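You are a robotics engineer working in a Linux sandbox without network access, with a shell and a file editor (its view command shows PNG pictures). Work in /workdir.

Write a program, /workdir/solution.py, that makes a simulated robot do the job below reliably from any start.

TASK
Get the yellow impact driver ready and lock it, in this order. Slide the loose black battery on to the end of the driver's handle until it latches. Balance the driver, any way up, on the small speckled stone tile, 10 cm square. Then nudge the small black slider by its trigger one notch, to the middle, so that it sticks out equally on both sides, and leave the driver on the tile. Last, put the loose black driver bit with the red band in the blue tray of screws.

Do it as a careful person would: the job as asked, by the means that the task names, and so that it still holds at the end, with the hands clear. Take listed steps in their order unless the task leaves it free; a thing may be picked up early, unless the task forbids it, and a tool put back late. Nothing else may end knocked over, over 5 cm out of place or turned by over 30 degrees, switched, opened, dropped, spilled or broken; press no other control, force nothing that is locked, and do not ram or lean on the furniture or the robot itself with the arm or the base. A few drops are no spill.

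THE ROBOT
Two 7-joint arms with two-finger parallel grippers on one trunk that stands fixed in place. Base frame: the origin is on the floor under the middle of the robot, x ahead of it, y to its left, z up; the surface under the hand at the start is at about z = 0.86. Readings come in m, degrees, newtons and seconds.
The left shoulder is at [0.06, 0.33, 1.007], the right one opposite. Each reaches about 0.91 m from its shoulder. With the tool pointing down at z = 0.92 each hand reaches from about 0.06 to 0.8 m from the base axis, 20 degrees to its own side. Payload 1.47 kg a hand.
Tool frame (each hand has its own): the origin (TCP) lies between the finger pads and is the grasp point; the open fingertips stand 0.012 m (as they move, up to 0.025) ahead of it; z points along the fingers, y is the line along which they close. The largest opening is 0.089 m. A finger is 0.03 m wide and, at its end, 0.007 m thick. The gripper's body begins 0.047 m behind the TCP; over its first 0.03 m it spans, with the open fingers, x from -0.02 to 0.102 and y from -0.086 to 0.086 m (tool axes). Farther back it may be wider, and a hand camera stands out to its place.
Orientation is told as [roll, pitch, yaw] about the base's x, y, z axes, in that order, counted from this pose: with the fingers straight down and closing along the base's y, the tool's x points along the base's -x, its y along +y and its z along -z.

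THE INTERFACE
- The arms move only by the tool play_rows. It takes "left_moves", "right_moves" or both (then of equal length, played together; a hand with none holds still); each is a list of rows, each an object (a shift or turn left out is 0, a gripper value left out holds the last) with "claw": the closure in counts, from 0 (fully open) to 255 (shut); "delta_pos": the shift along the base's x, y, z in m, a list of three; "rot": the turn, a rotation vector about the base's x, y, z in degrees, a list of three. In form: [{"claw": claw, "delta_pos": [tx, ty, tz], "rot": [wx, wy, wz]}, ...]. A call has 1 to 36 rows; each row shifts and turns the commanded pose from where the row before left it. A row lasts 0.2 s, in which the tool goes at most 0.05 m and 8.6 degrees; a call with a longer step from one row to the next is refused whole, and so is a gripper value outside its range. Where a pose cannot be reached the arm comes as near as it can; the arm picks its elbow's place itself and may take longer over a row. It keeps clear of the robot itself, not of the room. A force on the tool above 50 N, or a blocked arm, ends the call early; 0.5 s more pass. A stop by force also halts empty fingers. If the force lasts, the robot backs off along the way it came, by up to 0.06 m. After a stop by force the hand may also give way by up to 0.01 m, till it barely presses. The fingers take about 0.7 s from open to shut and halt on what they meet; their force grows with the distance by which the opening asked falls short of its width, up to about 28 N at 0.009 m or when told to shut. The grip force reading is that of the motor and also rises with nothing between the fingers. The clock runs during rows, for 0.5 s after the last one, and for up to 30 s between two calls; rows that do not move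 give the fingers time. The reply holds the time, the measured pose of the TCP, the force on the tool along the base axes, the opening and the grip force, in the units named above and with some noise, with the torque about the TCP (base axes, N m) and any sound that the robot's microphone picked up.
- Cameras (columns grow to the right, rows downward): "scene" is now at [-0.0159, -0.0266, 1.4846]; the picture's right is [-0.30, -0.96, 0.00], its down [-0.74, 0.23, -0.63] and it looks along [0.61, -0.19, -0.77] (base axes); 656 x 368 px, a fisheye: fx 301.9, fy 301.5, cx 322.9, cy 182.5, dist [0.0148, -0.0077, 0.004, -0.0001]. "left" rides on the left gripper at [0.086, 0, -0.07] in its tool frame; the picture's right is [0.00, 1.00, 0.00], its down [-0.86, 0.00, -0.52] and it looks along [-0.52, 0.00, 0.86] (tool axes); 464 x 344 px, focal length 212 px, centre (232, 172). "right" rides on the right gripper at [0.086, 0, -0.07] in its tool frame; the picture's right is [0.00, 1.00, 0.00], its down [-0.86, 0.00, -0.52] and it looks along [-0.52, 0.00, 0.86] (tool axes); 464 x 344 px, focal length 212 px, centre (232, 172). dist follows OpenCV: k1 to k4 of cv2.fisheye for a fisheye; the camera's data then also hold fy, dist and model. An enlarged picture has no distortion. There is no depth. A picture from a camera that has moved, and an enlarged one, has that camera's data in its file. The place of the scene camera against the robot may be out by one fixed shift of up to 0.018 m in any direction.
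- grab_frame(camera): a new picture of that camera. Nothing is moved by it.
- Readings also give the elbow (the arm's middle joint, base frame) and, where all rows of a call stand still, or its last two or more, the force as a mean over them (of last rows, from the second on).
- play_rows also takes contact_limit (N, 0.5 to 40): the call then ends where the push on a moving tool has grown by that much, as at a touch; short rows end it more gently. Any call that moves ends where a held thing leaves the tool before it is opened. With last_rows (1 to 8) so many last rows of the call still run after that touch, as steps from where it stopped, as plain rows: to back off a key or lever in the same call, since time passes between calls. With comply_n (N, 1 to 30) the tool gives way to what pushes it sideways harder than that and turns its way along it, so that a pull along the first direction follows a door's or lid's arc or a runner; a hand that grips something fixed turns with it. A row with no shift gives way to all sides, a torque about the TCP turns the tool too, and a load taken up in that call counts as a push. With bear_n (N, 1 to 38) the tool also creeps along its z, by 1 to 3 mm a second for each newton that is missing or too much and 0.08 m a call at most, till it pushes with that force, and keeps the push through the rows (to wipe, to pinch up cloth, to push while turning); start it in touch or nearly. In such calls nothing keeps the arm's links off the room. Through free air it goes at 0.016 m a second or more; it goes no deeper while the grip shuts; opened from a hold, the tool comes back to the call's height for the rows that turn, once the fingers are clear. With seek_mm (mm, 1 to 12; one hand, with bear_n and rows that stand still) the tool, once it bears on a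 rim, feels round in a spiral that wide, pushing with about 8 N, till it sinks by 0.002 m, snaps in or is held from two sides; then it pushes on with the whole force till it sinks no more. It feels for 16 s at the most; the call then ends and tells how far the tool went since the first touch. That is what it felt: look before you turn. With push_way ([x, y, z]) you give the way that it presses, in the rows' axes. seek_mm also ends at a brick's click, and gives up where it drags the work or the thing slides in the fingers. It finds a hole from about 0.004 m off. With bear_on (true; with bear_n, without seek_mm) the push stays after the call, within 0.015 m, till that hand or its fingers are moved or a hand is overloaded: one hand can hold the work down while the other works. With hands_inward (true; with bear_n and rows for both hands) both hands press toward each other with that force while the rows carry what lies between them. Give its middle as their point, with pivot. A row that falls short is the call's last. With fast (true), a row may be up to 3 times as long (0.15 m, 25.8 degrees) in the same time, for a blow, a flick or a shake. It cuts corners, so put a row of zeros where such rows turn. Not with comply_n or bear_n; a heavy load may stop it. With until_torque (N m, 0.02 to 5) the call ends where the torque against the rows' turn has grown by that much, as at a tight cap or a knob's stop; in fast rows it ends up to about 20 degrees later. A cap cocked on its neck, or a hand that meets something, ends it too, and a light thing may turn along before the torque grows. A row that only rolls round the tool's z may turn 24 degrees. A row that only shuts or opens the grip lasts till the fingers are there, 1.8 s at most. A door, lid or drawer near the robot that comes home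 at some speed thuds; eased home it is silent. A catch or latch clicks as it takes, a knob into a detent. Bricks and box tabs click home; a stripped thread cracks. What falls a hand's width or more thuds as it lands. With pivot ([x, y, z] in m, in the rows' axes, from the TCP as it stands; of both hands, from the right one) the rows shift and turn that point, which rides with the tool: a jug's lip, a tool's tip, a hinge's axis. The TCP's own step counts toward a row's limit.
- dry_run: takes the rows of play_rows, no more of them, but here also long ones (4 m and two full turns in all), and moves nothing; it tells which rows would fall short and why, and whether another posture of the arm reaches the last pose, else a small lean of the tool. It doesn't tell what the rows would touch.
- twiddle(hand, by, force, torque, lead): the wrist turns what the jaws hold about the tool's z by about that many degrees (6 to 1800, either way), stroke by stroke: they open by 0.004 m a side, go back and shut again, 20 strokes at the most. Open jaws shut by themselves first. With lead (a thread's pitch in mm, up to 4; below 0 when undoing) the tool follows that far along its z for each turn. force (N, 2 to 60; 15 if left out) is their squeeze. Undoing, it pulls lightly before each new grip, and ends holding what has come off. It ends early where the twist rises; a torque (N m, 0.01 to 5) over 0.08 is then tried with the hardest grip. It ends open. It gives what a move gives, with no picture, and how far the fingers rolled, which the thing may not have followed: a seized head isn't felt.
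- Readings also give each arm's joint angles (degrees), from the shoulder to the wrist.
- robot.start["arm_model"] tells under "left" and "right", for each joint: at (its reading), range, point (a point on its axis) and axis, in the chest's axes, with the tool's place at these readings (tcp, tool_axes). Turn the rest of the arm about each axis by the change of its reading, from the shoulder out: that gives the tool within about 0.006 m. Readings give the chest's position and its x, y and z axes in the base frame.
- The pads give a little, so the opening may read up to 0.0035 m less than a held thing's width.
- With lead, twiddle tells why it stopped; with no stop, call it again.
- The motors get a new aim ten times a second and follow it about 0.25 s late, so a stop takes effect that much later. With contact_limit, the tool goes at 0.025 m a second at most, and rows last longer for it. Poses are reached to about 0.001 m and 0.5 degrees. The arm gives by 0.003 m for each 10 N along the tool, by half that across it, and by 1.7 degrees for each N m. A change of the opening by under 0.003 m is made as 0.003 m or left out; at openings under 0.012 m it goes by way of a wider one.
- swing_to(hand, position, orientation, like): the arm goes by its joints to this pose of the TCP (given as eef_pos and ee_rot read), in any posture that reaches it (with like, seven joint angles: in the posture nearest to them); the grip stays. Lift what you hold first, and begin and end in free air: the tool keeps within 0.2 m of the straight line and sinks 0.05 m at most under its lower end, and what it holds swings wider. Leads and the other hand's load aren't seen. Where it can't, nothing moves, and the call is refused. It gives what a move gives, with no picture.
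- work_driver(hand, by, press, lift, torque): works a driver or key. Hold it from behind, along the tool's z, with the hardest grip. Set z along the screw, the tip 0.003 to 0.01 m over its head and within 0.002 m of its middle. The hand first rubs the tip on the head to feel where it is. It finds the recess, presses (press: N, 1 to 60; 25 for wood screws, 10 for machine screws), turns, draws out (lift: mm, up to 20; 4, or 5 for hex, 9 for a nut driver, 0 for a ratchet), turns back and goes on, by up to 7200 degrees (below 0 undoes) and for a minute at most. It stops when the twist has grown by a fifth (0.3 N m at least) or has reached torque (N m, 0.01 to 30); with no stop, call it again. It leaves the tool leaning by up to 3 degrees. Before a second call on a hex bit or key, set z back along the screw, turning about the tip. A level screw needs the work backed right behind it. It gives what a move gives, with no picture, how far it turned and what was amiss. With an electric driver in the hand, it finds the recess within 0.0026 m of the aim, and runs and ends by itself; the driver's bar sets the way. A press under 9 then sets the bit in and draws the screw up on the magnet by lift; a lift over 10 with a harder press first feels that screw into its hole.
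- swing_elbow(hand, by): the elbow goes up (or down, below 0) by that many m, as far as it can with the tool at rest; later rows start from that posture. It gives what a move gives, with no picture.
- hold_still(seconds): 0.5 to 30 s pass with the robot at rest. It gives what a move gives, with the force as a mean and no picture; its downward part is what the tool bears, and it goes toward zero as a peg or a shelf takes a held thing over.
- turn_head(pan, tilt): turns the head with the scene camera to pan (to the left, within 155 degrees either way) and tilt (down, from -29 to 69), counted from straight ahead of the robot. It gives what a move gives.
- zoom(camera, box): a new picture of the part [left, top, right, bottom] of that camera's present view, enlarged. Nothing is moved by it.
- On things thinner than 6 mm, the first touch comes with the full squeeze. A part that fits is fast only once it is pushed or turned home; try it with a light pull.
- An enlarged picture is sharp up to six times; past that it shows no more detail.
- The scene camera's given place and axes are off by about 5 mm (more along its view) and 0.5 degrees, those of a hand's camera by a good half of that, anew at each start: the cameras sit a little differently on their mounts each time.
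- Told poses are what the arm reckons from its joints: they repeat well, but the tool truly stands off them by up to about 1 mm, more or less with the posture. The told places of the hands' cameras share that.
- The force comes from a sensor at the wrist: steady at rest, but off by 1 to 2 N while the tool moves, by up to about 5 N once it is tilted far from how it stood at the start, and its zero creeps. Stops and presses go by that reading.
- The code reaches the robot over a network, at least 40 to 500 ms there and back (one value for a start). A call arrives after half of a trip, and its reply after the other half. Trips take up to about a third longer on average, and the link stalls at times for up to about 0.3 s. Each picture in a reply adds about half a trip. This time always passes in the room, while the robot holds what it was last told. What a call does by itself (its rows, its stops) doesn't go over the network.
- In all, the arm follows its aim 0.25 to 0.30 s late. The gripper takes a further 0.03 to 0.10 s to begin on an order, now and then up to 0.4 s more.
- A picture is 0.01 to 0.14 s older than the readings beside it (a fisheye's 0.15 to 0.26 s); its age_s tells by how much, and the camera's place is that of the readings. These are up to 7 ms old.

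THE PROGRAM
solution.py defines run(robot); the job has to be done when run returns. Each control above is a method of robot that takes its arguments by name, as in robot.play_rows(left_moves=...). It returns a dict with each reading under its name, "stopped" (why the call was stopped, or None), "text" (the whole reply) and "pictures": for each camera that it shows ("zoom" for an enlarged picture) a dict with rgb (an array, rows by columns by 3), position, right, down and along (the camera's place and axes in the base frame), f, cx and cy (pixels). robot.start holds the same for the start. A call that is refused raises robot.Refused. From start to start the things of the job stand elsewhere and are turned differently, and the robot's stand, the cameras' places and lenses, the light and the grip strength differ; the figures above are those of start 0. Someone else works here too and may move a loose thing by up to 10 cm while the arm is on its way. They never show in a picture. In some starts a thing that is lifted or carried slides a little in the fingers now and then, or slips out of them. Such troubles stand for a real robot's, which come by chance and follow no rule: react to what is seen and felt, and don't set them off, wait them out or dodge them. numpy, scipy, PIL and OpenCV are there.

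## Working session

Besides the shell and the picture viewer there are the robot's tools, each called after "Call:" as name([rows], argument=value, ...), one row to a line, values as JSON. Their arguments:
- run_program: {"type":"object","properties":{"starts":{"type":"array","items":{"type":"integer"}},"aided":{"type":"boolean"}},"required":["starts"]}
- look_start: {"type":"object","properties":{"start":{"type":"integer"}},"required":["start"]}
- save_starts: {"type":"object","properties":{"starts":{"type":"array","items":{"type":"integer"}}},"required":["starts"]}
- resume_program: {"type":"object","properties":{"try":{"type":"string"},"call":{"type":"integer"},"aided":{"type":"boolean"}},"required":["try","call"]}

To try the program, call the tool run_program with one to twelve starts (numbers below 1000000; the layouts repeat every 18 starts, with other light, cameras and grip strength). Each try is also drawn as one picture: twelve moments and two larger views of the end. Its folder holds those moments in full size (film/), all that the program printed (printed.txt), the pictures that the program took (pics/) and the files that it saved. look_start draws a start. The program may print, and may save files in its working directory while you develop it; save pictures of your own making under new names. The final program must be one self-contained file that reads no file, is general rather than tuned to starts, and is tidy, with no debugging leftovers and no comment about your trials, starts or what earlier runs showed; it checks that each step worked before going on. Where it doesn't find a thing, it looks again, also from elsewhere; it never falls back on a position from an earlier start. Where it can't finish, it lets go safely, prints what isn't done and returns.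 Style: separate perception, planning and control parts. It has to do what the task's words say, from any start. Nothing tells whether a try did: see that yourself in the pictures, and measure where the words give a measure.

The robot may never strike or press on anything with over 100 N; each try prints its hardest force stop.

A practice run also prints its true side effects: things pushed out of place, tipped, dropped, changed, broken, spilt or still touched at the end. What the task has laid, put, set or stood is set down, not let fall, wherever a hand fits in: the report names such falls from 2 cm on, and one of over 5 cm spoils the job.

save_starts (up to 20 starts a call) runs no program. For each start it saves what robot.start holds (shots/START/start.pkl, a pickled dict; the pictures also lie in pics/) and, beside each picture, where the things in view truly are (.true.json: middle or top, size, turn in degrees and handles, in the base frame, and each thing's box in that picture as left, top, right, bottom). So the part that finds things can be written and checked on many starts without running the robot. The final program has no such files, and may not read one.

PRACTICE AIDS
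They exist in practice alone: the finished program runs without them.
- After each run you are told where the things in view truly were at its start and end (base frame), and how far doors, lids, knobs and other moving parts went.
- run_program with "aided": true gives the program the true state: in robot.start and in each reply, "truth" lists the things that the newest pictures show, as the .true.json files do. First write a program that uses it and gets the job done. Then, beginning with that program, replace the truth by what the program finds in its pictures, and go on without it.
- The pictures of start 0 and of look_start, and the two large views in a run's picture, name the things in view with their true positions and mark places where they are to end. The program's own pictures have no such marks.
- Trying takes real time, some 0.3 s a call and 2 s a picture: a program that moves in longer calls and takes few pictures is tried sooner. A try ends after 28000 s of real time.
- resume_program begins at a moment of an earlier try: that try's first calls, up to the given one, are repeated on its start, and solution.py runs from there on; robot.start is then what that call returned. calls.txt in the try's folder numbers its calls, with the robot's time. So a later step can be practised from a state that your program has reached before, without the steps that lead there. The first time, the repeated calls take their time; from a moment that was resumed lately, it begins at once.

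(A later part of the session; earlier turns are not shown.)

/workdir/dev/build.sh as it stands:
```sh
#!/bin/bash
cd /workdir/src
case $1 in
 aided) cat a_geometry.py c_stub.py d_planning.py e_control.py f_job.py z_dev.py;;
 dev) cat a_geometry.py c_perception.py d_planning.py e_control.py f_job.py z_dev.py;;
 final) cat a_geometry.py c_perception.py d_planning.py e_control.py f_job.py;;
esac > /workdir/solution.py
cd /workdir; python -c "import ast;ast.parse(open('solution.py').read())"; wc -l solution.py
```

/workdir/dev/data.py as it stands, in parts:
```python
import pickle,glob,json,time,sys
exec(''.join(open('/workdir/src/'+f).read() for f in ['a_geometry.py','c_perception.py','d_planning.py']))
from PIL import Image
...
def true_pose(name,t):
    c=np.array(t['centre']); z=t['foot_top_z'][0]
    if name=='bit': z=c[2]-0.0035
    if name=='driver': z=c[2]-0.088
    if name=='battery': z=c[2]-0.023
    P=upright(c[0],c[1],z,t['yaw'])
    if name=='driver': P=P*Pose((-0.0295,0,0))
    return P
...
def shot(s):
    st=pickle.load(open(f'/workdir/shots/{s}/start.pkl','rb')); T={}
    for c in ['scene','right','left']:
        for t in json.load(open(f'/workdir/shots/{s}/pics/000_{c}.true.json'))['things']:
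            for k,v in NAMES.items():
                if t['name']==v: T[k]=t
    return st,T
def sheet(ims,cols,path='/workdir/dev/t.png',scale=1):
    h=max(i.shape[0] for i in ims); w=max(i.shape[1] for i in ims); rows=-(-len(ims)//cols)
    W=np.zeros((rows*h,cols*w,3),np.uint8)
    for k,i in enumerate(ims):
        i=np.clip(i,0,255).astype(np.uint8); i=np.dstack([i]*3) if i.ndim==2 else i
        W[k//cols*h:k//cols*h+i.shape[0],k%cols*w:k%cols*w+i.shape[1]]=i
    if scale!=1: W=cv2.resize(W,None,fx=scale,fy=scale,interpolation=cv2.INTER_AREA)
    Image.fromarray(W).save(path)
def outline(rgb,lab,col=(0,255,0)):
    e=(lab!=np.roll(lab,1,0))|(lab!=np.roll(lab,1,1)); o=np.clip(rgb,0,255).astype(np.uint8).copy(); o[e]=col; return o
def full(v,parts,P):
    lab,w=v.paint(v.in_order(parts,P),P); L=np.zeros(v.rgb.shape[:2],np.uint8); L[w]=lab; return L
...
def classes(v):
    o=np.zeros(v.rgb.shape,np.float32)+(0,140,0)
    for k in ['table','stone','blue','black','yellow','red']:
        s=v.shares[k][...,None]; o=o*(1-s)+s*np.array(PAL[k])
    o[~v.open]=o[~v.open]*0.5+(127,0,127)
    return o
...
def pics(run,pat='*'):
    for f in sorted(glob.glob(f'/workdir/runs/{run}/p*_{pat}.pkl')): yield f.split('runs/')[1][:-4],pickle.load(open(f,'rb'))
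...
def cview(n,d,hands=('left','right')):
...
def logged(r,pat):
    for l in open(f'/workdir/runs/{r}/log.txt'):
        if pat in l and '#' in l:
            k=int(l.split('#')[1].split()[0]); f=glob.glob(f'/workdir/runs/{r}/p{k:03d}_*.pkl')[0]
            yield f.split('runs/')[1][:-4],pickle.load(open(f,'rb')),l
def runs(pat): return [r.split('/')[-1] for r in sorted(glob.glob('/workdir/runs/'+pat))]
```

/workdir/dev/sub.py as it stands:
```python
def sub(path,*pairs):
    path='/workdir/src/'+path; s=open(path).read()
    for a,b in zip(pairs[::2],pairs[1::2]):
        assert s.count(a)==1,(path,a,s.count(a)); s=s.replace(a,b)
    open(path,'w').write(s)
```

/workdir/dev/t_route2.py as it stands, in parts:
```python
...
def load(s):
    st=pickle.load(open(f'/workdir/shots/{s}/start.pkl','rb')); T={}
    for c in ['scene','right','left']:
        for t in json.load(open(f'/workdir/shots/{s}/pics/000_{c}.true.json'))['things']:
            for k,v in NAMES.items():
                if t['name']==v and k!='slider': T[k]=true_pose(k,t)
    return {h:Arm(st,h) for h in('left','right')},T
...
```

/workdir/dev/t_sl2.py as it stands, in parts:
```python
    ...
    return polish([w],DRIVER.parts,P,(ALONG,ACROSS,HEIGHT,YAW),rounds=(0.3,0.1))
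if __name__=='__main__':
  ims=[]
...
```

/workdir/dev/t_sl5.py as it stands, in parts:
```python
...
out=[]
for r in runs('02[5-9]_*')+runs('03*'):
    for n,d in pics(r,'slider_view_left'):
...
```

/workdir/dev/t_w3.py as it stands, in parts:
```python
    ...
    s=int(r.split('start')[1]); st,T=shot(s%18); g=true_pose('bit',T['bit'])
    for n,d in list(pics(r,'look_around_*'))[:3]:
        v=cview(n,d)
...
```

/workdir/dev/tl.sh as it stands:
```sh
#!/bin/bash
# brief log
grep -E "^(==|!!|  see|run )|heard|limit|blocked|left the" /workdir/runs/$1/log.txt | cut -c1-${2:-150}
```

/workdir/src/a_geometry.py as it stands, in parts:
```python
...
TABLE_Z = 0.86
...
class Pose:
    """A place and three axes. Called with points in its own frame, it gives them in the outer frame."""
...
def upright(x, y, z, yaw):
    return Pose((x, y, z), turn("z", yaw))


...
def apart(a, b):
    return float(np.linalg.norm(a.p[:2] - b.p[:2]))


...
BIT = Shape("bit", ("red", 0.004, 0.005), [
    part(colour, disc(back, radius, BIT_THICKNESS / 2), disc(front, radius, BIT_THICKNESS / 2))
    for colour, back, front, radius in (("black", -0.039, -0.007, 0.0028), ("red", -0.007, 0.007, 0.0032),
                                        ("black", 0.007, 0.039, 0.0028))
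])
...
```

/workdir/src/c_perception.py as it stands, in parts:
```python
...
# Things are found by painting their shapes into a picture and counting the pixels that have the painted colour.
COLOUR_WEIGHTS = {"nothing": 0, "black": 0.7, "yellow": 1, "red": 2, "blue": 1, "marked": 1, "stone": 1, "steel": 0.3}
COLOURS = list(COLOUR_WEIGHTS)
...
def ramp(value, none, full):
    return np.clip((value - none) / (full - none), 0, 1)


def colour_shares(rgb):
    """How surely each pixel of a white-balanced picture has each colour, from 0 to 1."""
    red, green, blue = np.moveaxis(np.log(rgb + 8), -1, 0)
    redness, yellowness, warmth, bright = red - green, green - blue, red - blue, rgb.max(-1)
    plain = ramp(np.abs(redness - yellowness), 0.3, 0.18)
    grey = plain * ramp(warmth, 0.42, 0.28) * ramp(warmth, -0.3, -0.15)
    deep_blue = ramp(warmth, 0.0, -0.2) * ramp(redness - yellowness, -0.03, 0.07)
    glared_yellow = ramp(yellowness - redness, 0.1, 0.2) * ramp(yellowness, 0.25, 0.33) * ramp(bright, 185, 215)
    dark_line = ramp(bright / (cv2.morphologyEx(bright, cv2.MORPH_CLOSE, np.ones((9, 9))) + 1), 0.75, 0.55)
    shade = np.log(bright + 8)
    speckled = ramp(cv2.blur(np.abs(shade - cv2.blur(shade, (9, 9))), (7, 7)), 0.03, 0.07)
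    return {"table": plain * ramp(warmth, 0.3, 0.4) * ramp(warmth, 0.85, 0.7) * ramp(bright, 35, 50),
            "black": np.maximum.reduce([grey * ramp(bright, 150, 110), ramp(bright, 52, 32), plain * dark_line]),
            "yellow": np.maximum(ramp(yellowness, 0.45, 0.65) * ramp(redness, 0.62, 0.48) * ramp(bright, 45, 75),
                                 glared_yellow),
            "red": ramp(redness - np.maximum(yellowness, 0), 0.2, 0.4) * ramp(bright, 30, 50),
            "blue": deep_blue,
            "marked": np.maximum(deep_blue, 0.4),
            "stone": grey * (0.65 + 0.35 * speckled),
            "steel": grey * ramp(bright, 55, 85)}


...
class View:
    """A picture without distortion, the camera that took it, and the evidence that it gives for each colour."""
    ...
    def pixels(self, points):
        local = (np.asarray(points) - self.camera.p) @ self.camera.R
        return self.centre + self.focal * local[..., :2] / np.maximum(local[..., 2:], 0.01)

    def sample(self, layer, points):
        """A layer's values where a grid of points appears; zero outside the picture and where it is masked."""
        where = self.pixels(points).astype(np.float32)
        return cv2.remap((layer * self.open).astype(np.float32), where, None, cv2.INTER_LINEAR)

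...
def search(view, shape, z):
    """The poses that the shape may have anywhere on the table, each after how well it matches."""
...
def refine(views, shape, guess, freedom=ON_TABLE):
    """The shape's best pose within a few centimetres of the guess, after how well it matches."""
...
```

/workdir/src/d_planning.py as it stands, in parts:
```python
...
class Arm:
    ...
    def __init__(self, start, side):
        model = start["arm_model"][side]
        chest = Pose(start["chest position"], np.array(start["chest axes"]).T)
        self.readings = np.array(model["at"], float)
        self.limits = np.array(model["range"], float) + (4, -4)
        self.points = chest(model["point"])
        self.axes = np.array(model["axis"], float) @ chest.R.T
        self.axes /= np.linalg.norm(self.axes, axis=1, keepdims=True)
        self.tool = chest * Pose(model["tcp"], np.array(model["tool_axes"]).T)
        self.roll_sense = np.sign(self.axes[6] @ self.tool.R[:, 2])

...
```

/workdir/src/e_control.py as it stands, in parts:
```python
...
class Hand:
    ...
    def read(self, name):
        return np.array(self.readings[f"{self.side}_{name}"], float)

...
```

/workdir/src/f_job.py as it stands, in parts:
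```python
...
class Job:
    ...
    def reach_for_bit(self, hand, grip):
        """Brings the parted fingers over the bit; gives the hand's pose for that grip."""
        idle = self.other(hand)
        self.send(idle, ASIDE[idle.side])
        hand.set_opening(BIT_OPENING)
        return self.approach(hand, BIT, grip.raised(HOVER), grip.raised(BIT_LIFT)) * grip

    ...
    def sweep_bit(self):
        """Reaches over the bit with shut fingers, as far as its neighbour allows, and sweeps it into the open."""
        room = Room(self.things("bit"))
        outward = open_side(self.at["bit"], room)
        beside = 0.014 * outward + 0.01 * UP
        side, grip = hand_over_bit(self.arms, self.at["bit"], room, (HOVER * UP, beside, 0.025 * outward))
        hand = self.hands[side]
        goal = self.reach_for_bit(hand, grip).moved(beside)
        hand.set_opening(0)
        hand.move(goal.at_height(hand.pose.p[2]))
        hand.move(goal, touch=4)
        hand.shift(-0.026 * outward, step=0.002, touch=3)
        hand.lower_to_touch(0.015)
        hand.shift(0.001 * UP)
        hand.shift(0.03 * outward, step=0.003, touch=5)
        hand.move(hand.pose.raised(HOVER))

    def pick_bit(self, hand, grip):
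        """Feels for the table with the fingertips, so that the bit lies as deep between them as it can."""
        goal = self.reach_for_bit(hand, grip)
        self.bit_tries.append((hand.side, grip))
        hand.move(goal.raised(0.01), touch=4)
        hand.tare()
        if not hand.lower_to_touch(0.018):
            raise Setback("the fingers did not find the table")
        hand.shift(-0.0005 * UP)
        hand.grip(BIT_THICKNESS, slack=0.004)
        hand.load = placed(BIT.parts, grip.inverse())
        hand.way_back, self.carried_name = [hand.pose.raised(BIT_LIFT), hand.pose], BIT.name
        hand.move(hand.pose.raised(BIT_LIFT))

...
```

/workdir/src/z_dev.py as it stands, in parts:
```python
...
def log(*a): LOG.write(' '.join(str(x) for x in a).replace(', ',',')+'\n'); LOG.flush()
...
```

```bash
cd /workdir && bash dev/tl.sh 034_start73 | sed -n '/stow_bit/,$p' | grep -v "find \(driver\|tray\)\|^run\|== let_go\|== survey\|== stow" | head -30; cat > dev/t_x.py <<'E'
exec(open('/workdir/dev/data.py').read())
B=upright(0.242,0.109,0.86,-124); ims=[]
L=[x for x in logged('034_start73','bit') if ' look ' in x[2]]
for n,d,l in L[:3]:
    v=cview(n,d,(d['camera'],)); m,P=refine([v],BIT,B); print(n,round(m,2),(P.p-B.p).round(4),d['gain'])
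    c=v.pixels(B.p).astype(int); w=np.s_[max(c[1]-90,0):c[1]+90,max(c[0]-110,0):c[0]+110]
    ims+=[v.rgb,cv2.resize(v.rgb[w],(420,344)),cv2.resize(outline(classes(v),full(v,BIT.parts,P),(0,255,255))[w],(420,344))]
sheet(ims,3)
E
python dev/t_x.py
```

```text
== pick_bit right
== approach right bit
  see#28 look right bit   -> None [0.17]
!! the bit is not where it was
  see#31 find bit -> [0.2415,0.1052,0.86]/57.4 [-0.22]
== pick_bit right
== approach right bit
  see#32 look right bit   -> None [0.16]
!! the bit is not where it was
  see#35 find bit -> [0.2415,0.106,0.86]/57.3 [-0.57]
== pick_bit right
== approach right bit
  see#36 look right bit   -> None [0.17]
!! the bit is not where it was
  see#39 find bit -> [0.241,0.1046,0.86]/57.9 [-0.21]
== pick_bit right
== approach right bit
  see#40 look right bit   -> None [0.12]
!! the bit is not where it was
  see#43 find bit -> [0.2413,0.1071,0.86]/58.0 [0.0]
== pick_bit right
== approach right bit
  see#44 look right bit   -> None [0.17]
!! the bit is not where it was
  see#47 find bit -> [0.2413,0.106,0.86]/-123.0 [-0.08]
== pick_bit right
== approach right bit
  see#48 look right bit   -> None [0.17]
!! the bit is not where it was
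034_start73/p028_look_right 0.16 [-0.0003 -0.0016  0.    ] [0.89910275 0.94206544 1.02208154]
034_start73/p032_look_right 0.17 [-0.0006 -0.0011  0.    ] [0.89910275 0.94206544 1.02208154]
034_start73/p036_look_right 0.16 [-0.0004 -0.0009  0.    ] [0.89910275 0.94206544 1.02208154]
```

View /workdir/dev/t.png

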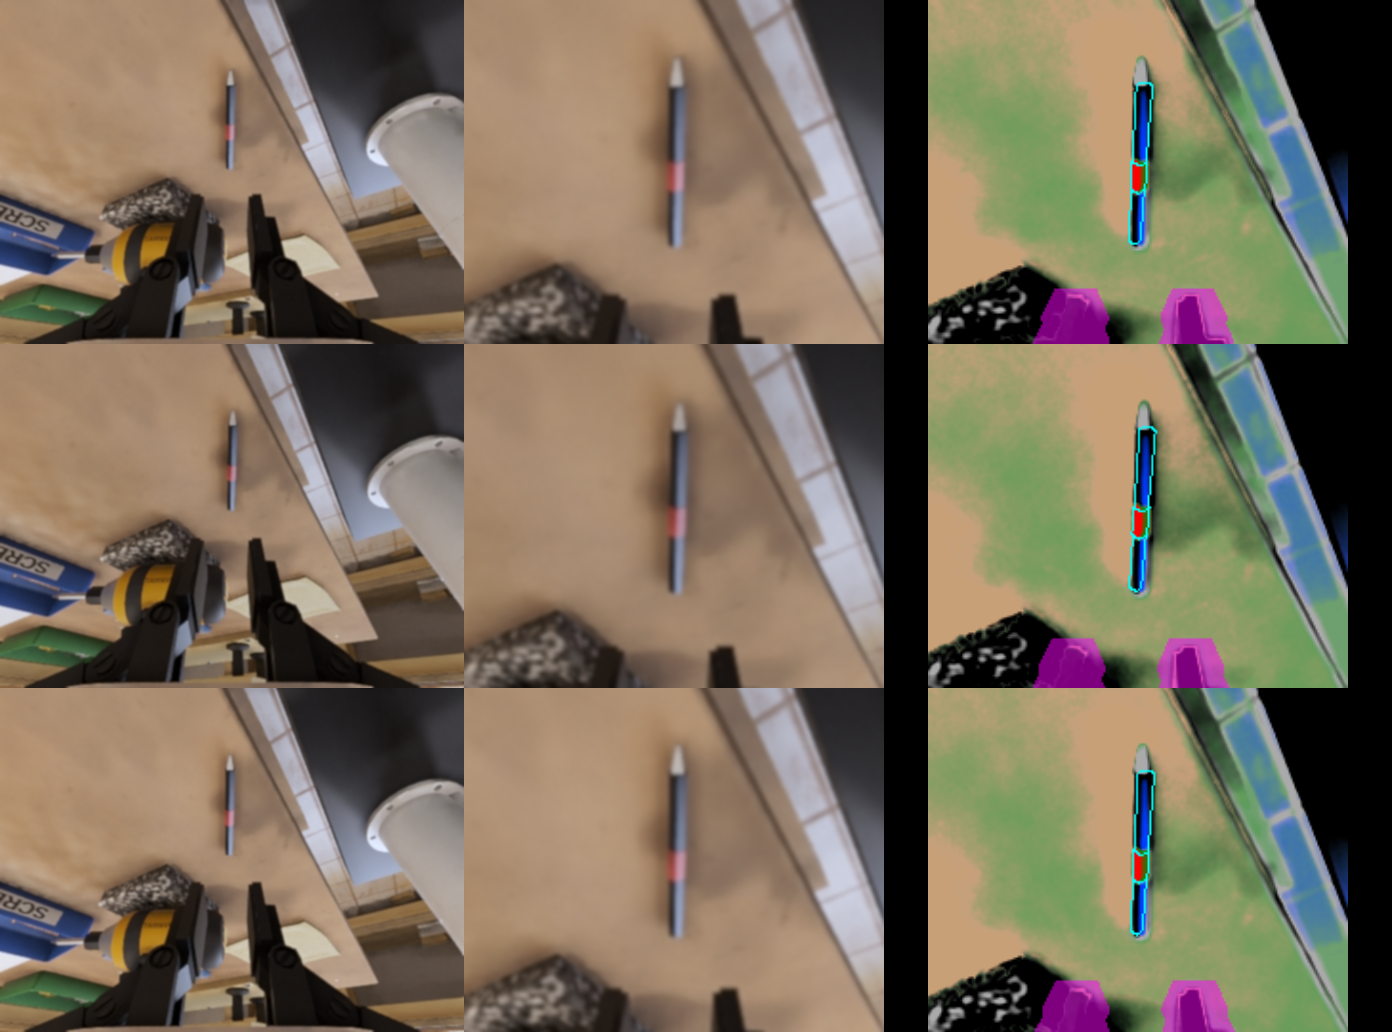

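```bash
cd /workdir && cat > dev/t_bit.py <<'E'
exec(open('/workdir/dev/data.py').read())
import re,os
if not os.path.exists('/workdir/dev/bitlooks.pkl'):
    S=[]
    for r in runs('02[5-9]_*')+runs('03*'):
        last=None; intray=False
        if not os.path.exists(f'/workdir/runs/{r}/log.txt'): continue
        for l in open(f'/workdir/runs/{r}/log.txt'):
            if l.startswith('== lay_bit'): intray=True
            if l.startswith('== survey'): intray=False
            m=re.search(r'see#(\d+) (find|look \w+) bit.*-> (None|\[([^\]]*)\]/([-\d.]+))',l)
            if not m: continue
            if m[3]!='None': last=upright(*eval(m[4]),float(m[5]))
            if m[2]=='find' or last is None: continue
            f=glob.glob(f'/workdir/runs/{r}/p{int(m[1]):03d}_*.pkl')[0]; d=pickle.load(open(f,'rb')); n=f.split('runs/')[1][:-4]
            v=cview(n,d,(d['camera'],)); p=dict(d['p']); p['position']=v.camera.p
            S.append((n,p,d['gain'],v.open,(last.p,last.R),intray,m[3]!='None'))
    pickle.dump(S,open('/workdir/dev/bitlooks.pkl','wb'))
S=pickle.load(open('/workdir/dev/bitlooks.pkl','rb'))
def evaluate(neg=True):
    out=[]
    for n,p,g,op,G,intray,ok in S:
        v=View(p,g); v.open=op; v.evidence[~op]=0; G=Pose(*G)
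        m,P=refine([v],BIT,G)
        ng=max(refine([v],BIT,G*Pose(s))[0] for s in((0,0.055,0),(0,-0.055,0))) if neg else 0
        out.append((n[4:].replace('start','').replace('_look','')[:8],round(float(m),2),round(float(ng),2),intray,ok,round(1000*apart(P,G),1)))
    for it in(False,True):
        o=[x for x in out if x[3]==it]
        print('tray' if it else 'table',len(o),'median',np.median([x[1] for x in o]),'low',[(x[0],x[1],x[4]) for x in sorted(o,key=lambda x:x[1])[:14]])
        print('  neg',[(x[0],x[2]) for x in sorted(o,key=lambda x:-x[2])[:6]],'moved',sorted(x[5] for x in o if x[4])[-4:])
if __name__=='__main__': evaluate()
E
time python dev/t_bit.py
```

```text
table 191 median 0.81 low [('0/p014_l', -1.0, False), ('73/p040_', 0.12, False), ('73/p028_', 0.16, False), ('73/p036_', 0.16, False), ('73/p044_', 0.16, False), ('73/p048_', 0.16, False), ('73/p032_', 0.17, False), ('71/p036_', 0.41, True), ('0/p038_r', 0.53, True), ('71/p035_', 0.53, True), ('0/p049_r', 0.55, True), ('0/p026_r', 0.62, True), ('0/p044_l', 0.63, True), ('5/p016_l', 0.64, True)]
  neg [('0/p014_l', 0.79), ('39/p031_', 0.29), ('17/p055_', 0.28), ('53/p030_', 0.2), ('73/p028_', 0.19), ('34/p031_', 0.18)] moved [3.7, 4.3, 4.7, 4.8]
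tray 29 median 0.81 low [('56/p033_', 0.6, True), ('51/p032_', 0.73, True), ('68/p038_', 0.75, True), ('0/p021_l', 0.76, True), ('71/p038_', 0.76, True), ('80/p030_', 0.76, True), ('65/p040_', 0.78, True), ('17/p058_', 0.78, True), ('48/p035_', 0.79, True), ('76/p034_', 0.8, True), ('53/p032_', 0.81, True), ('54/p030_', 0.81, True), ('60/p032_', 0.81, True), ('64/p040_', 0.81, True)]
  neg [('80/p030_', 0.74), ('64/p040_', 0.46), ('78/p032_', 0.15), ('54/p030_', 0.13), ('53/p032_', 0.09), ('51/p032_', 0.08)] moved [1.2, 1.3, 1.4, 2.0]
real	0m36.484s
user	0m35.938s
sys	0m0.991s
```

```bash
cd /workdir && cat > dev/t_bit2.py <<'E'
__name__='x'; exec(open('/workdir/dev/t_bit.py').read())
for n,p,g,op,G,intray,ok in S:
    if any(k in n for k in('73/p028','031_start71/p036','start0/p038','56/p033')):
        v=View(p,g); m,P=refine([v],BIT,Pose(*G)); print(n,round(m,2))
        for x in(-0.025,0,0.025):
            pts=P([[(x,y,0.004) for y in(-0.012,-0.003,-0.0015,0,0.0015,0.003,0.012)]])
            print('  ',[tuple(int(v.sample(v.rgb[...,c],pts)[0,i]) for c in range(3)) for i in range(7)])
E
python dev/t_bit2.py
```

```text
028_start0/p038_look_right 0.53
   [(46, 37, 29), (43, 32, 24), (41, 36, 36), (44, 42, 42), (42, 38, 36), (61, 46, 34), (167, 136, 105)]
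   [(44, 33, 28), (29, 10, 7), (61, 25, 23), (70, 29, 26), (69, 27, 24), (66, 27, 21), (73, 56, 43)]
   [(56, 43, 37), (28, 22, 16), (31, 26, 26), (31, 29, 29), (32, 29, 27), (33, 25, 19), (70, 51, 37)]
030_start56/p033_look_left 0.6
   [(79, 85, 113), (40, 41, 51), (47, 46, 50), (61, 59, 59), (55, 54, 56), (38, 40, 52), (146, 121, 80)]
   [(69, 74, 94), (100, 43, 49), (145, 57, 54), (173, 71, 64), (169, 69, 63), (134, 54, 55), (128, 100, 63)]
   [(24, 36, 60), (11, 18, 33), (8, 11, 16), (14, 12, 13), (15, 13, 13), (10, 11, 16), (27, 40, 62)]
031_start71/p036_look_left 0.41
   [(169, 133, 98), (131, 118, 109), (128, 121, 117), (98, 89, 85), (63, 51, 44), (98, 76, 58), (175, 139, 102)]
   [(147, 110, 76), (171, 124, 113), (180, 126, 118), (157, 91, 83), (139, 62, 52), (138, 74, 57), (168, 131, 96)]
   [(139, 104, 72), (128, 117, 113), (128, 122, 121), (89, 83, 81), (50, 42, 38), (62, 47, 38), (131, 96, 66)]
034_start73/p028_look_right 0.16
   [(163, 131, 100), (73, 56, 45), (48, 45, 48), (90, 96, 116), (108, 115, 138), (113, 108, 118), (143, 117, 95)]
   [(167, 135, 105), (140, 83, 65), (149, 72, 63), (163, 90, 93), (188, 134, 149), (188, 145, 162), (134, 110, 92)]
   [(157, 128, 102), (108, 83, 64), (79, 62, 52), (60, 57, 61), (110, 118, 139), (142, 153, 181), (160, 132, 108)]
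```

```bash
cd /workdir && cp src/c_perception.py dev/c_perception_before_glare.py && cp src/a_geometry.py dev/a_geometry_before_glare.py && python - <<'E'
exec(open('/workdir/dev/sub.py').read())
sub('c_perception.py','''COLOUR_WEIGHTS = {"nothing": 0, "black": 0.7, "yellow": 1, "red": 2, "blue": 1, "marked": 1, "stone": 1, "steel": 0.3}''',
'''COLOUR_WEIGHTS = {"nothing": 0, "black": 0.7, "glossy": 0.7, "yellow": 1, "red": 2, "blue": 1, "marked": 1, "stone": 1,
                  "steel": 0.3}''',
'''    shade = np.log(bright + 8)
''','''    black = np.maximum.reduce([grey * ramp(bright, 150, 110), ramp(bright, 52, 32), plain * dark_line])
    sheen = plain * ramp(warmth, 0.25, 0.15) * ramp(warmth, -0.4, -0.27) * ramp(bright, 215, 185)
    shade = np.log(bright + 8)
''','''            "black": np.maximum.reduce([grey * ramp(bright, 150, 110), ramp(bright, 52, 32), plain * dark_line]),
''','''            "black": black,
            "glossy": np.maximum(black, sheen),
''','ramp(redness - np.maximum(yellowness, 0), 0.2, 0.4)','ramp(redness - np.maximum(yellowness, -0.1), 0.16, 0.34)')
sub('a_geometry.py','''(("black", -0.039, -0.007, 0.0028), ("red", -0.007, 0.007, 0.0032),
                                        ("black", 0.007, 0.039, 0.0028))''','''(("glossy", -0.039, -0.007, 0.0028), ("red", -0.007, 0.007, 0.0032),
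                                        ("glossy", 0.007, 0.039, 0.0028))''')
sub('f_job.py','''        goal = self.reach_for_bit(hand, grip)
        self.bit_tries.append((hand.side, grip))
''','''        self.bit_tries.append((hand.side, grip))
        goal = self.reach_for_bit(hand, grip)
''')
E
python dev/t_bit.py; ls dev/*.py | tr '\n' ' '
```

```text
table 191 median 0.84 low [('0/p014_l', -0.49, False), ('0/p038_r', 0.54, True), ('0/p049_r', 0.57, True), ('0/p026_r', 0.63, True), ('5/p016_l', 0.64, True), ('0/p044_l', 0.66, True), ('7/p019_l', 0.66, True), ('0/p037_r', 0.67, True), ('5/p015_l', 0.67, True), ('0/p043_l', 0.68, True), ('0/p031_l', 0.69, True), ('0/p032_l', 0.69, True), ('0/p048_r', 0.7, True), ('7/p014_l', 0.7, True)]
  neg [('0/p014_l', 0.8), ('37/p031_', 0.49), ('56/p031_', 0.41), ('34/p031_', 0.3), ('38/p029_', 0.28), ('0/p004_l', 0.25)] moved [3.6, 4.0, 4.3, 4.5]
tray 29 median 0.82 low [('56/p033_', 0.57, True), ('68/p038_', 0.74, True), ('71/p038_', 0.75, True), ('51/p032_', 0.76, True), ('48/p035_', 0.76, True), ('17/p058_', 0.76, True), ('0/p021_l', 0.77, True), ('64/p040_', 0.78, True), ('65/p040_', 0.78, True), ('75/p033_', 0.78, True), ('74/p029_', 0.79, True), ('72/p035_', 0.81, True), ('80/p030_', 0.81, True), ('83/p037_', 0.81, True)]
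  neg [('64/p040_', 0.47), ('75/p033_', 0.09), ('60/p032_', 0.08), ('12/p052_', 0.08), ('78/p032_', 0.08), ('51/p032_', 0.07)] moved [1.4, 1.7, 1.7, 1.8]
dev/a_geometry_before_glare.py dev/c_perception_before_glare.py dev/data.py dev/exp1.py dev/exp2.py dev/exp_bit.py dev/exp_flip.py dev/exp_latch.py dev/exp_over.py dev/exp_tol.py dev/exp_wall.py dev/kin.py dev/latch_stat.py dev/lib0.py dev/mont.py dev/plan_test.py dev/rect.py dev/slides.py dev/sub.py dev/summ.py dev/t.py dev/t1.py dev/t_35.py dev/t_b.py dev/t_bit.py dev/t_bit2.py dev/t_col.py dev/t_eyes.py dev/t_eyes2.py dev/t_f.py dev/t_f2.py dev/t_f3.py dev/t_f4.py dev/t_f5.py dev/t_f6.py dev/t_find.py dev/t_look.py dev/t_m.py dev/t_route.py dev/t_route2.py dev/t_shape.py dev/t_sl2.py dev/t_sl3.py dev/t_sl4.py dev/t_sl5.py dev/t_sl6.py dev/t_sl7.py dev/t_sl8.py dev/t_slider.py dev/t_w.py dev/t_w2.py dev/t_w3.py dev/t_x.py dev/tile.py dev/v1.py 
```

```bash
cd /workdir && cat > dev/t_match.py <<'E'
import re,glob,collections,numpy as np
M=collections.defaultdict(list)
for f in sorted(glob.glob('/workdir/runs/02[5-9]_*/log.txt')+glob.glob('/workdir/runs/0[3-9]*/log.txt')):
    latched=False
    for l in open(f):
        if 'slider_side' in l: latched=True
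        m=re.search(r'see#(\d+) (look\w*) *(left|right)? *(\w+)?.*-> (None|\S+).* \[([-\d.]+)\]$',l.strip())
        if m: M[m[2],(m[4] or '')+('+' if latched and m[4]=='driver' else '')].append((float(m[6]),f.split('/')[-2][1:].replace('_start','/')+'#'+m[1]+('N' if m[5]=='None' else '')))
for k,v in M.items(): print(k,len(v),'med',np.median([x[0] for x in v]),' '.join('%.2f:%s'%x for x in sorted(v)[:7]))
E
python dev/t_match.py
cat > dev/t_find2.py <<'E'
exec(open('/workdir/dev/data.py').read())
TR={}
for s in range(18): TR[s]=shot(s)[1]
rows=[]
for r in (runs('02[5-7]_*')+runs('030*')+runs('034*')+runs('03[5-9]*'))[int(sys.argv[1])::2]:
    T=TR[int(r.split('start')[1])%18]
    if 'bit' not in T: continue
    B=true_pose('bit',T['bit']); s=r[4:].replace('start','')
    for n,d in list(pics(r,'look_around_*'))[:3]:
        v=cview(n,d); C=search(v,BIT,TABLE_Z)
        good=max([m for m,P in C if apart(P,B)<0.03],default=-1); bad=max([m for m,P in C if apart(P,B)>=0.03],default=-1)
        rows.append((s,d['camera'],round(float(good),2),round(float(bad),2)))
for c in('scene','left','right'):
    R=[x for x in rows if x[1]==c]
    print(c,'good med',np.median([x[2] for x in R]),'n>.35',sum(x[2]>.35 for x in R),len(R),'low',[(x[0],x[2]) for x in sorted(R,key=lambda x:x[2])[:5]],'false',[(x[0],x[3]) for x in sorted(R,key=lambda x:-x[3])[:4]])
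E
(python dev/t_find2.py 0 & python dev/t_find2.py 1; wait)
```

```text
('look', 'driver') 118 med 0.76 0.68:26/34#4 0.69:25/50#10 0.69:26/35#4 0.69:27/38#5 0.70:26/34#5 0.71:25/50#9 0.72:25/47#10
('look', 'battery') 102 med 0.89 0.72:26/35#7 0.73:25/26#8 0.76:30/65#11 0.78:25/26#7 0.78:27/44#8 0.78:34/80#7 0.81:34/72#7
('look_at_foot', '') 51 med 0.89 0.72:26/35#8 0.81:26/30#8 0.83:25/46#15 0.84:26/33#8 0.85:34/80#8 0.86:25/40#8 0.86:26/27#9
('look_in_hand', 'driver+') 118 med 0.56 0.32:34/72#12 0.33:26/34#12 0.38:34/74#12 0.39:34/75#12 0.40:25/47#17 0.40:26/30#12 0.40:27/44#13
('look', 'tile') 61 med 0.79 0.31:33/1#32 0.41:33/17#36 0.43:33/17#12 0.52:27/41#11 0.64:26/27#12 0.64:26/34#11 0.64:33/12#33
('look', 'driver+') 85 med 0.51 0.25:26/35#31N 0.25:26/35#49N 0.26:26/35#22N 0.27:26/35#58N 0.28:26/35#13N 0.28:26/35#40N 0.30:26/35#36
('look', 'bit') 220 med 0.78 -1.00:29/0#14N 0.12:34/73#40N 0.16:34/73#32N 0.17:34/73#28N 0.17:34/73#36N 0.17:34/73#44N 0.17:34/73#48N
('look', 'tray') 55 med 0.76 0.61:34/79#31 0.62:26/30#30 0.62:26/33#30 0.63:25/25#31 0.69:26/27#34 0.69:27/43#31 0.70:31/71#37
scene good med 0.81 n>.35 23 23 low [('44', 0.43), ('80', 0.53), ('53', 0.55), ('39', 0.62), ('27', 0.72)] false [('82', 0.44), ('64', 0.41), ('80', 0.39), ('51', 0.33)]
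left good med 0.72 n>.35 20 23 low [('39', 0.25), ('27', 0.29), ('44', 0.34), ('53', 0.44), ('80', 0.45)] false [('80', -0.06), ('64', -0.17), ('68', -0.17), ('47', -0.18)]
right good med 0.5 n>.35 13 23 low [('25', -1.0), ('31', -1.0), ('35', -1.0), ('53', -1.0), ('56', -1.0)] false [('76', -0.04), ('82', -0.08), ('27', -0.14), ('78', -0.16)]
scene good med 0.81 n>.35 23 23 low [('71', 0.36), ('26', 0.41), ('75', 0.64), ('46', 0.73), ('50', 0.75)] false [('30', 0.36), ('46', 0.34), ('33', 0.34), ('36', 0.34)]
left good med 0.68 n>.35 23 23 low [('71', 0.4), ('41', 0.52), ('60', 0.56), ('45', 0.57), ('75', 0.62)] false [('43', -0.09), ('36', -0.11), ('26', -0.13), ('54', -0.14)]
right good med 0.35 n>.35 11 23 low [('46', -1.0), ('50', -1.0), ('35', -1.0), ('36', -1.0), ('38', -1.0)] false [('26', -0.12), ('73', -0.12), ('38', -0.15), ('60', -0.15)]
```

```bash
cd /workdir && cat > dev/t_find3.py <<'E'
exec(open('/workdir/dev/data.py').read())
ims=[]
for r in ('034_start82','030_start64','034_start80','026_start30','025_start46','030_start71'):
    B=true_pose('bit',shot(int(r.split('start')[1])%18)[1]['bit'])
    n,d=list(pics(r,'look_around_scene'))[0]; v=cview(n,d); C=search(v,BIT,TABLE_Z)
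    m,P=max([(m,P) for m,P in C if apart(P,B)>=0.03],key=lambda x:x[0]); print(r,round(m,2),P.p.round(3),round(P.yaw),v.rgb.shape)
    for Q in (P,B):
        c=v.pixels(Q.p).astype(int); w=np.s_[max(c[1]-28,0):c[1]+28,max(c[0]-28,0):c[0]+28]
        ims+=[cv2.resize(v.rgb[w],(168,168)),cv2.resize(classes(v)[w],(168,168))]
sheet(ims,8)
E
python dev/t_find3.py; cp src/c_perception.py /tmp/c.py; cp src/a_geometry.py /tmp/a.py; cp dev/c_perception_before_glare.py src/c_perception.py; cp dev/a_geometry_before_glare.py src/a_geometry.py; (python dev/t_find2.py 0 & python dev/t_find2.py 1; wait) | cut -c1-220; cp /tmp/c.py src/c_perception.py; cp /tmp/a.py src/a_geometry.py
```

```text
034_start82 0.44 [0.308 0.021 0.86 ] 90 (656, 656, 3)
030_start64 0.41 [0.312 0.024 0.86 ] 89 (656, 656, 3)
034_start80 0.39 [ 0.305 -0.022  0.86 ] -90 (656, 656, 3)
026_start30 0.36 [ 0.316 -0.079  0.86 ] 89 (656, 656, 3)
025_start46 0.34 [0.311 0.019 0.86 ] 91 (656, 656, 3)
030_start71 0.25 [ 0.252 -0.04   0.86 ] 90 (656, 656, 3)
scene good med 0.77 n>.35 21 23 low [('71', 0.08), ('46', 0.29), ('26', 0.37), ('75', 0.59), ('35', 0.65)] false [('30', 0.38), ('36', 0.34), ('73', 0.34), ('46', 0.33)]
left good med 0.62 n>.35 22 23 low [('71', 0.29), ('41', 0.41), ('60', 0.47), ('45', 0.5), ('49', 0.54)] false [('26', -0.16), ('46', -0.29), ('81', -0.3), ('45', -0.31)]
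right good med 0.27 n>.35 10 23 low [('46', -1.0), ('50', -1.0), ('35', -1.0), ('36', -1.0), ('38', -1.0)] false [('45', -0.24), ('30', -0.35), ('36', -0.4), ('81', -0.4)]
scene good med 0.77 n>.35 21 23 low [('53', -0.04), ('44', 0.34), ('80', 0.48), ('39', 0.59), ('27', 0.63)] false [('64', 0.42), ('25', 0.41), ('80', 0.41), ('82', 0.37)]
left good med 0.67 n>.35 19 23 low [('27', 0.07), ('39', 0.15), ('44', 0.28), ('53', 0.3), ('80', 0.45)] false [('80', -0.11), ('44', -0.29), ('72', -0.32), ('48', -0.37)]
right good med 0.4 n>.35 13 23 low [('25', -1.0), ('31', -1.0), ('35', -1.0), ('53', -1.0), ('56', -1.0)] false [('27', -0.22), ('51', -0.25), ('72', -0.27), ('44', -0.37)]
```

View /workdir/dev/t.png

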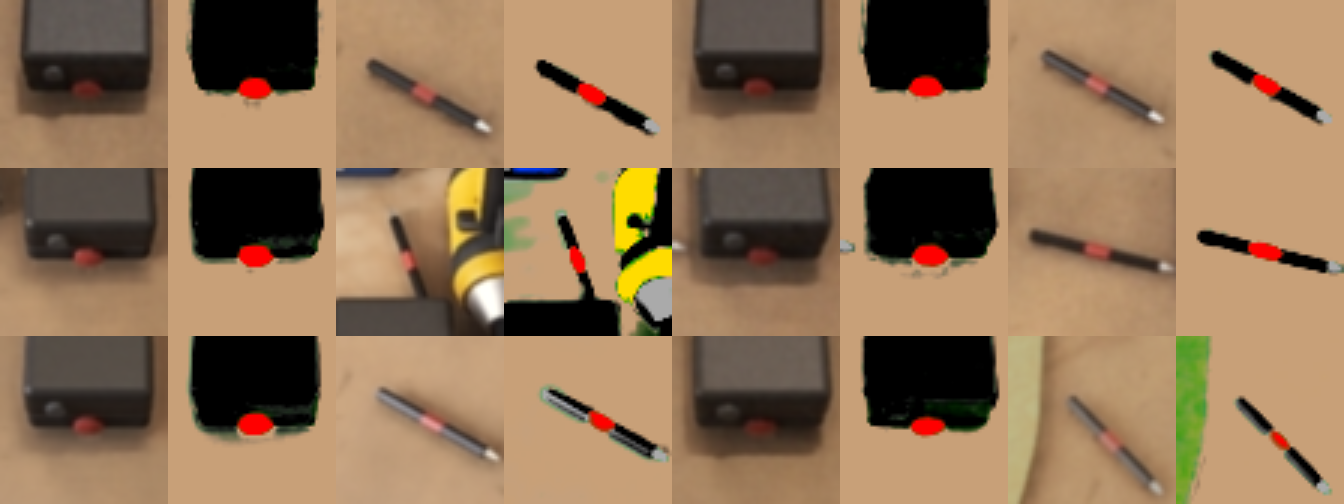

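```bash
cd /workdir && bash dev/build.sh dev
```

```text
1682 solution.py
```

Call:
run_program(starts=[73,84,85,86,87,88,89,55,57,58,59,61])

```text
start 73: the program ran to its end; ended at 336 s after 237 calls; force stops 0; side effects: none; picture: runs/035_start73/film.png
truly, at the start (base frame, m): yellow impact driver middle [0.39, -0.1, 0.948], turned 180.0 degrees; black countertop sample middle [0.377, 0.169, 0.87], turned -3.0 degrees; yellow impact driver direction slider middle [0.419, -0.096, 0.918], slid to 0.004 (shut -0.004, open 0.004); driver bit middle [0.242, 0.109, 0.864], turned -124.0 degrees; screw tray middle [0.564, 0.068, 0.877], turned -84.0 degrees; yellow impact driver trigger middle [0.398, -0.1, 0.938], slid to -0.0 (shut 0.0, open 0.008); caulking gun trigger middle [0.375, -0.304, 0.878], turned to -0.0 degrees (shut 0.0, open 20.0); yellow impact driver battery middle [0.315, -0.03, 0.883], turned -180.0 degrees; yellow impact driver battery release catch middle [0.256, -0.03, 0.873], slid to -0.0 (shut 0.0, open 0.003); caulking gun middle [0.363, -0.362, 0.881], turned 10.0 degrees; cabinet screw middle [0.539, 0.044, 0.868], turned -79.0 degrees; cabinet screw middle [0.556, 0.047, 0.868], turned -82.0 degrees
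truly, at the end (base frame, m): yellow impact driver middle [0.398, 0.159, 0.968], turned -29.0 degrees; black countertop sample middle [0.377, 0.169, 0.87], turned -3.0 degrees; yellow impact driver direction slider middle [0.372, 0.173, 0.938], slid to 0.0001 (shut -0.004, open 0.004); driver bit middle [0.583, 0.038, 0.867], turned 96.0 degrees; screw tray middle [0.564, 0.068, 0.877], turned -84.0 degrees; yellow impact driver battery middle [0.372, 0.173, 1.079], turned -30.0 degrees; yellow impact driver trigger middle [0.391, 0.162, 0.958], slid to -0.0 (shut 0.0, open 0.008); caulking gun trigger middle [0.375, -0.304, 0.878], turned to -0.0 degrees (shut 0.0, open 20.0); caulking gun middle [0.363, -0.362, 0.881], turned 10.0 degrees; tack cloth middle [0.318, 0.397, 0.863], its own corners [[0.39, 0.486, 0.864], [0.233, 0.469, 0.863], [0.248, 0.312, 0.863], [0.404, 0.329, 0.864]], 100% lying open; cabinet screw middle [0.53, 0.113, 0.868], turned -81.0 degrees; cabinet screw middle [0.55, 0.114, 0.868], turned -88.0 degrees; microfiber cloth middle [0.551, 0.33, 0.866], its own corners [[0.601, 0.431, 0.863], [0.598, 0.43, 0.869], [0.595, 0.231, 0.869], [0.599, 0.231, 0.863]], 52% lying open; cabinet screw middle [0.571, 0.116, 0.868], turned -90.0 degrees; cabinet screw middle [0.539, 0.044, 0.868], turned -79.0 degrees
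truly, parts that move: yellow impact driver direction slider slides from -4 (shut) to 4 (open) mm: 4 at the start, 0.1 to 4 on the way, 0.1 at the end; yellow impact driver trigger slides from 0 (shut) to 8 (open) mm: -0 at the start, -0 to -0 on the way, -0 at the end; caulking gun trigger turns from 0 (shut) to 20 (open) degrees: -0 at the start, -0 to -0 on the way, -0 at the end; yellow impact driver battery release catch slides from 0 (shut) to 3 (open) mm: -0 at the start, -0 to -0 on the way, -0 at the end; yellow impact driver battery gauge button slides from 0 (shut) to 3 (open) mm: -0 at the start, -0 to -0 on the way, -0 at the end
   renew_grip () None
   slide_battery (0, 17) None
The battery is latched.
The driver stands on the tile.
The slider is 0.1 mm from the middle.
The bit lies in the tray.
The job is done.

start 84: the program ran to its end; ended at 325 s after 251 calls; force stops 0; side effects: none; picture: runs/035_start84/film.png
truly, at the start (base frame, m): yellow impact driver middle [0.44, -0.15, 0.948], turned 180.0 degrees; black countertop sample middle [0.377, 0.139, 0.87], turned -156.0 degrees; yellow impact driver direction slider middle [0.469, -0.146, 0.918], slid to 0.004 (shut -0.004, open 0.004); driver bit middle [0.329, 0.011, 0.864], turned -106.0 degrees; screw tray middle [0.62, 0.0, 0.877], turned -90.0 degrees; yellow impact driver battery middle [0.365, -0.08, 0.883], turned 180.0 degrees; yellow impact driver trigger middle [0.448, -0.15, 0.938], slid to -0.0 (shut 0.0, open 0.008); cabinet screw middle [0.591, 0.048, 0.868], turned -88.0 degrees; cabinet screw middle [0.612, 0.047, 0.868], turned -94.0 degrees; cabinet screw middle [0.592, -0.021, 0.868], turned -85.0 degrees; tack cloth middle [0.368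, 0.346, 0.863], its own corners [[0.44, 0.435, 0.864], [0.284, 0.418, 0.863], [0.298, 0.262, 0.863], [0.454, 0.279, 0.864]], 100% lying open; cabinet screw middle [0.632, 0.047, 0.868], turned -96.0 degrees; cabinet screw middle [0.61, -0.021, 0.868], turned -88.0 degrees; microfiber cloth middle [0.601, 0.28, 0.866], its own corners [[0.651, 0.381, 0.863], [0.648, 0.38, 0.869], [0.645, 0.181, 0.869], [0.649, 0.181, 0.863]], 52% lying open; caulking gun trigger middle [0.425, -0.354, 0.878], turned to -0.0 degrees (shut 0.0, open 20.0); caulking gun middle [0.413, -0.413, 0.881], turned 10.0 degrees
truly, at the end (base frame, m): yellow impact driver middle [0.396, 0.13, 0.968], turned -30.0 degrees; black countertop sample middle [0.377, 0.139, 0.87], turned -156.0 degrees; yellow impact driver direction slider middle [0.371, 0.144, 0.938], slid to 0.0 (shut -0.004, open 0.004); driver bit middle [0.635, -0.028, 0.867], turned 89.0 degrees; screw tray middle [0.62, 0.0, 0.877], turned -90.0 degrees; yellow impact driver battery middle [0.37, 0.145, 1.079], turned -30.0 degrees; yellow impact driver trigger middle [0.389, 0.133, 0.958], slid to -0.0 (shut 0.0, open 0.008); caulking gun trigger middle [0.425, -0.354, 0.878], turned to -0.0 degrees (shut 0.0, open 20.0); tack cloth middle [0.368, 0.346, 0.863], its own corners [[0.44, 0.435, 0.864], [0.284, 0.418, 0.863], [0.298, 0.262, 0.863], [0.454, 0.279, 0.864]], 100% lying open; caulking gun middle [0.413, -0.413, 0.881], turned 10.0 degrees
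truly, parts that move: yellow impact driver direction slider slides from -4 (shut) to 4 (open) mm: 4 at the start, 0 to 4 on the way, 0 at the end; yellow impact driver trigger slides from 0 (shut) to 8 (open) mm: -0 at the start, -0 to -0 on the way, -0 at the end; caulking gun trigger turns from 0 (shut) to 20 (open) degrees: -0 at the start, -0 to -0 on the way, -0 at the end; yellow impact driver battery gauge button slides from 0 (shut) to 3 (open) mm: -0 at the start, -0 to -0 on the way, -0 at the end; yellow impact driver battery release catch slides from 0 (shut) to 3 (open) mm: -0 at the start, -0 to -0 on the way, -0 at the end
   slide_battery (0, 17) None
The battery is latched.
The driver stands on the tile.
The slider is 0.0 mm from the middle.
The bit lies in the tray.
The job is done.

start 85: the program ran to its end; ended at 2676 s after 1583 calls; force stops 0; side effects: none; picture: runs/035_start85/film.png
truly, at the start (base frame, m): yellow impact driver middle [0.39, -0.1, 0.948], turned 180.0 degrees; black countertop sample middle [0.291, 0.086, 0.87], turned 90.0 degrees; yellow impact driver direction slider middle [0.419, -0.096, 0.918], slid to 0.004 (shut -0.004, open 0.004); driver bit middle [0.407, 0.202, 0.864], turned 126.0 degrees; screw tray middle [0.57, 0.05, 0.877], turned -90.0 degrees; yellow impact driver trigger middle [0.398, -0.1, 0.938], slid to -0.0 (shut 0.0, open 0.008); yellow impact driver battery middle [0.315, -0.03, 0.883], turned 180.0 degrees; cabinet screw middle [0.541, 0.099, 0.868], turned -88.0 degrees; cabinet screw middle [0.562, 0.097, 0.868], turned -94.0 degrees; cabinet screw middle [0.542, 0.029, 0.868], turned -85.0 degrees; cabinet screw middle [0.56, 0.029, 0.868], turned -88.0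 degrees; cabinet screw middle [0.582, 0.097, 0.868], turned -96.0 degrees; caulking gun trigger middle [0.375, -0.304, 0.878], turned to -0.0 degrees (shut 0.0, open 20.0); microfiber cloth middle [0.551, 0.33, 0.866], its own corners [[0.601, 0.431, 0.863], [0.598, 0.43, 0.869], [0.595, 0.231, 0.869], [0.599, 0.231, 0.863]], 52% lying open
truly, at the end (base frame, m): yellow impact driver middle [0.313, 0.079, 0.968], turned -15.0 degrees; black countertop sample middle [0.291, 0.086, 0.87], turned 90.0 degrees; yellow impact driver direction slider middle [0.284, 0.085, 0.938], slid to 0.0006 (shut -0.004, open 0.004); driver bit middle [0.365, 0.12, 0.863], turned 117.0 degrees; screw tray middle [0.57, 0.05, 0.877], turned -90.0 degrees; yellow impact driver battery middle [0.283, 0.086, 1.079], turned -15.0 degrees; yellow impact driver trigger middle [0.305, 0.08, 0.958], slid to -0.0 (shut 0.0, open 0.008); caulking gun trigger middle [0.375, -0.304, 0.878], turned to -0.0 degrees (shut 0.0, open 20.0); caulking gun middle [0.363, -0.363, 0.881], turned 10.0 degrees; tack cloth middle [0.318, 0.396, 0.863], its own corners [[0.39, 0.486, 0.864], [0.234, 0.469, 0.863], [0.248, 0.312, 0.863], [0.404, 0.329, 0.864]], 100% lying open; cabinet screw middle [0.541, 0.099, 0.868], turned -88.0 degrees; microfiber cloth middle [0.551, 0.33, 0.866], its own corners [[0.601, 0.431, 0.863], [0.598, 0.43, 0.869], [0.595, 0.231, 0.869], [0.599, 0.231, 0.863]], 52% lying open; cabinet screw middle [0.562, 0.097, 0.868], turned -94.0 degrees; cabinet screw middle [0.582, 0.097, 0.868], turned -96.0 degrees
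truly, parts that move: yellow impact driver direction slider slides from -4 (shut) to 4 (open) mm: 4 at the start, 0.4 to 4 on the way, 0.6 at the end; yellow impact driver trigger slides from 0 (shut) to 8 (open) mm: -0 at the start, -0 to -0 on the way, -0 at the end; caulking gun trigger turns from 0 (shut) to 20 (open) degrees: -0 at the start, -0 to -0 on the way, -0 at the end; yellow impact driver battery gauge button slides from 0 (shut) to 3 (open) mm: -0 at the start, -0 to -0 on the way, -0 at the end; yellow impact driver battery release catch slides from 0 (shut) to 3 (open) mm: -0 at the start, -0 to -0 on the way, -0 at the end
   slide_battery (0, 17) None
The battery is latched.
The driver stands on the tile.
The slider is 0.2 mm from the middle.
Setback: the left hand did not get its grip.
Not done: putting the bit in the tray

start 86: the program ran to its end; ended at 401 s after 284 calls; force stops 0; side effects: none; picture: runs/035_start86/film.png
truly, at the start (base frame, m): yellow impact driver middle [0.573, -0.157, 0.948], turned -98.0 degrees; black countertop sample middle [0.423, 0.175, 0.87], turned 70.0 degrees; yellow impact driver direction slider middle [0.573, -0.127, 0.918], slid to 0.004 (shut -0.004, open 0.004); driver bit middle [0.279, 0.241, 0.864], turned -148.0 degrees; screw tray middle [0.57, 0.05, 0.877], turned -90.0 degrees; caulking gun trigger middle [0.375, -0.304, 0.878], turned to -0.0 degrees (shut 0.0, open 20.0); yellow impact driver trigger middle [0.574, -0.149, 0.938], slid to -0.0 (shut 0.0, open 0.008); yellow impact driver battery middle [0.315, -0.03, 0.883], turned -180.0 degrees; yellow impact driver battery release catch middle [0.256, -0.03, 0.873], slid to -0.0 (shut 0.0, open 0.003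); caulking gun middle [0.363, -0.362, 0.881], turned 10.0 degrees; cabinet screw middle [0.542, 0.029, 0.868], turned -85.0 degrees; cabinet screw middle [0.541, 0.099, 0.868], turned -88.0 degrees
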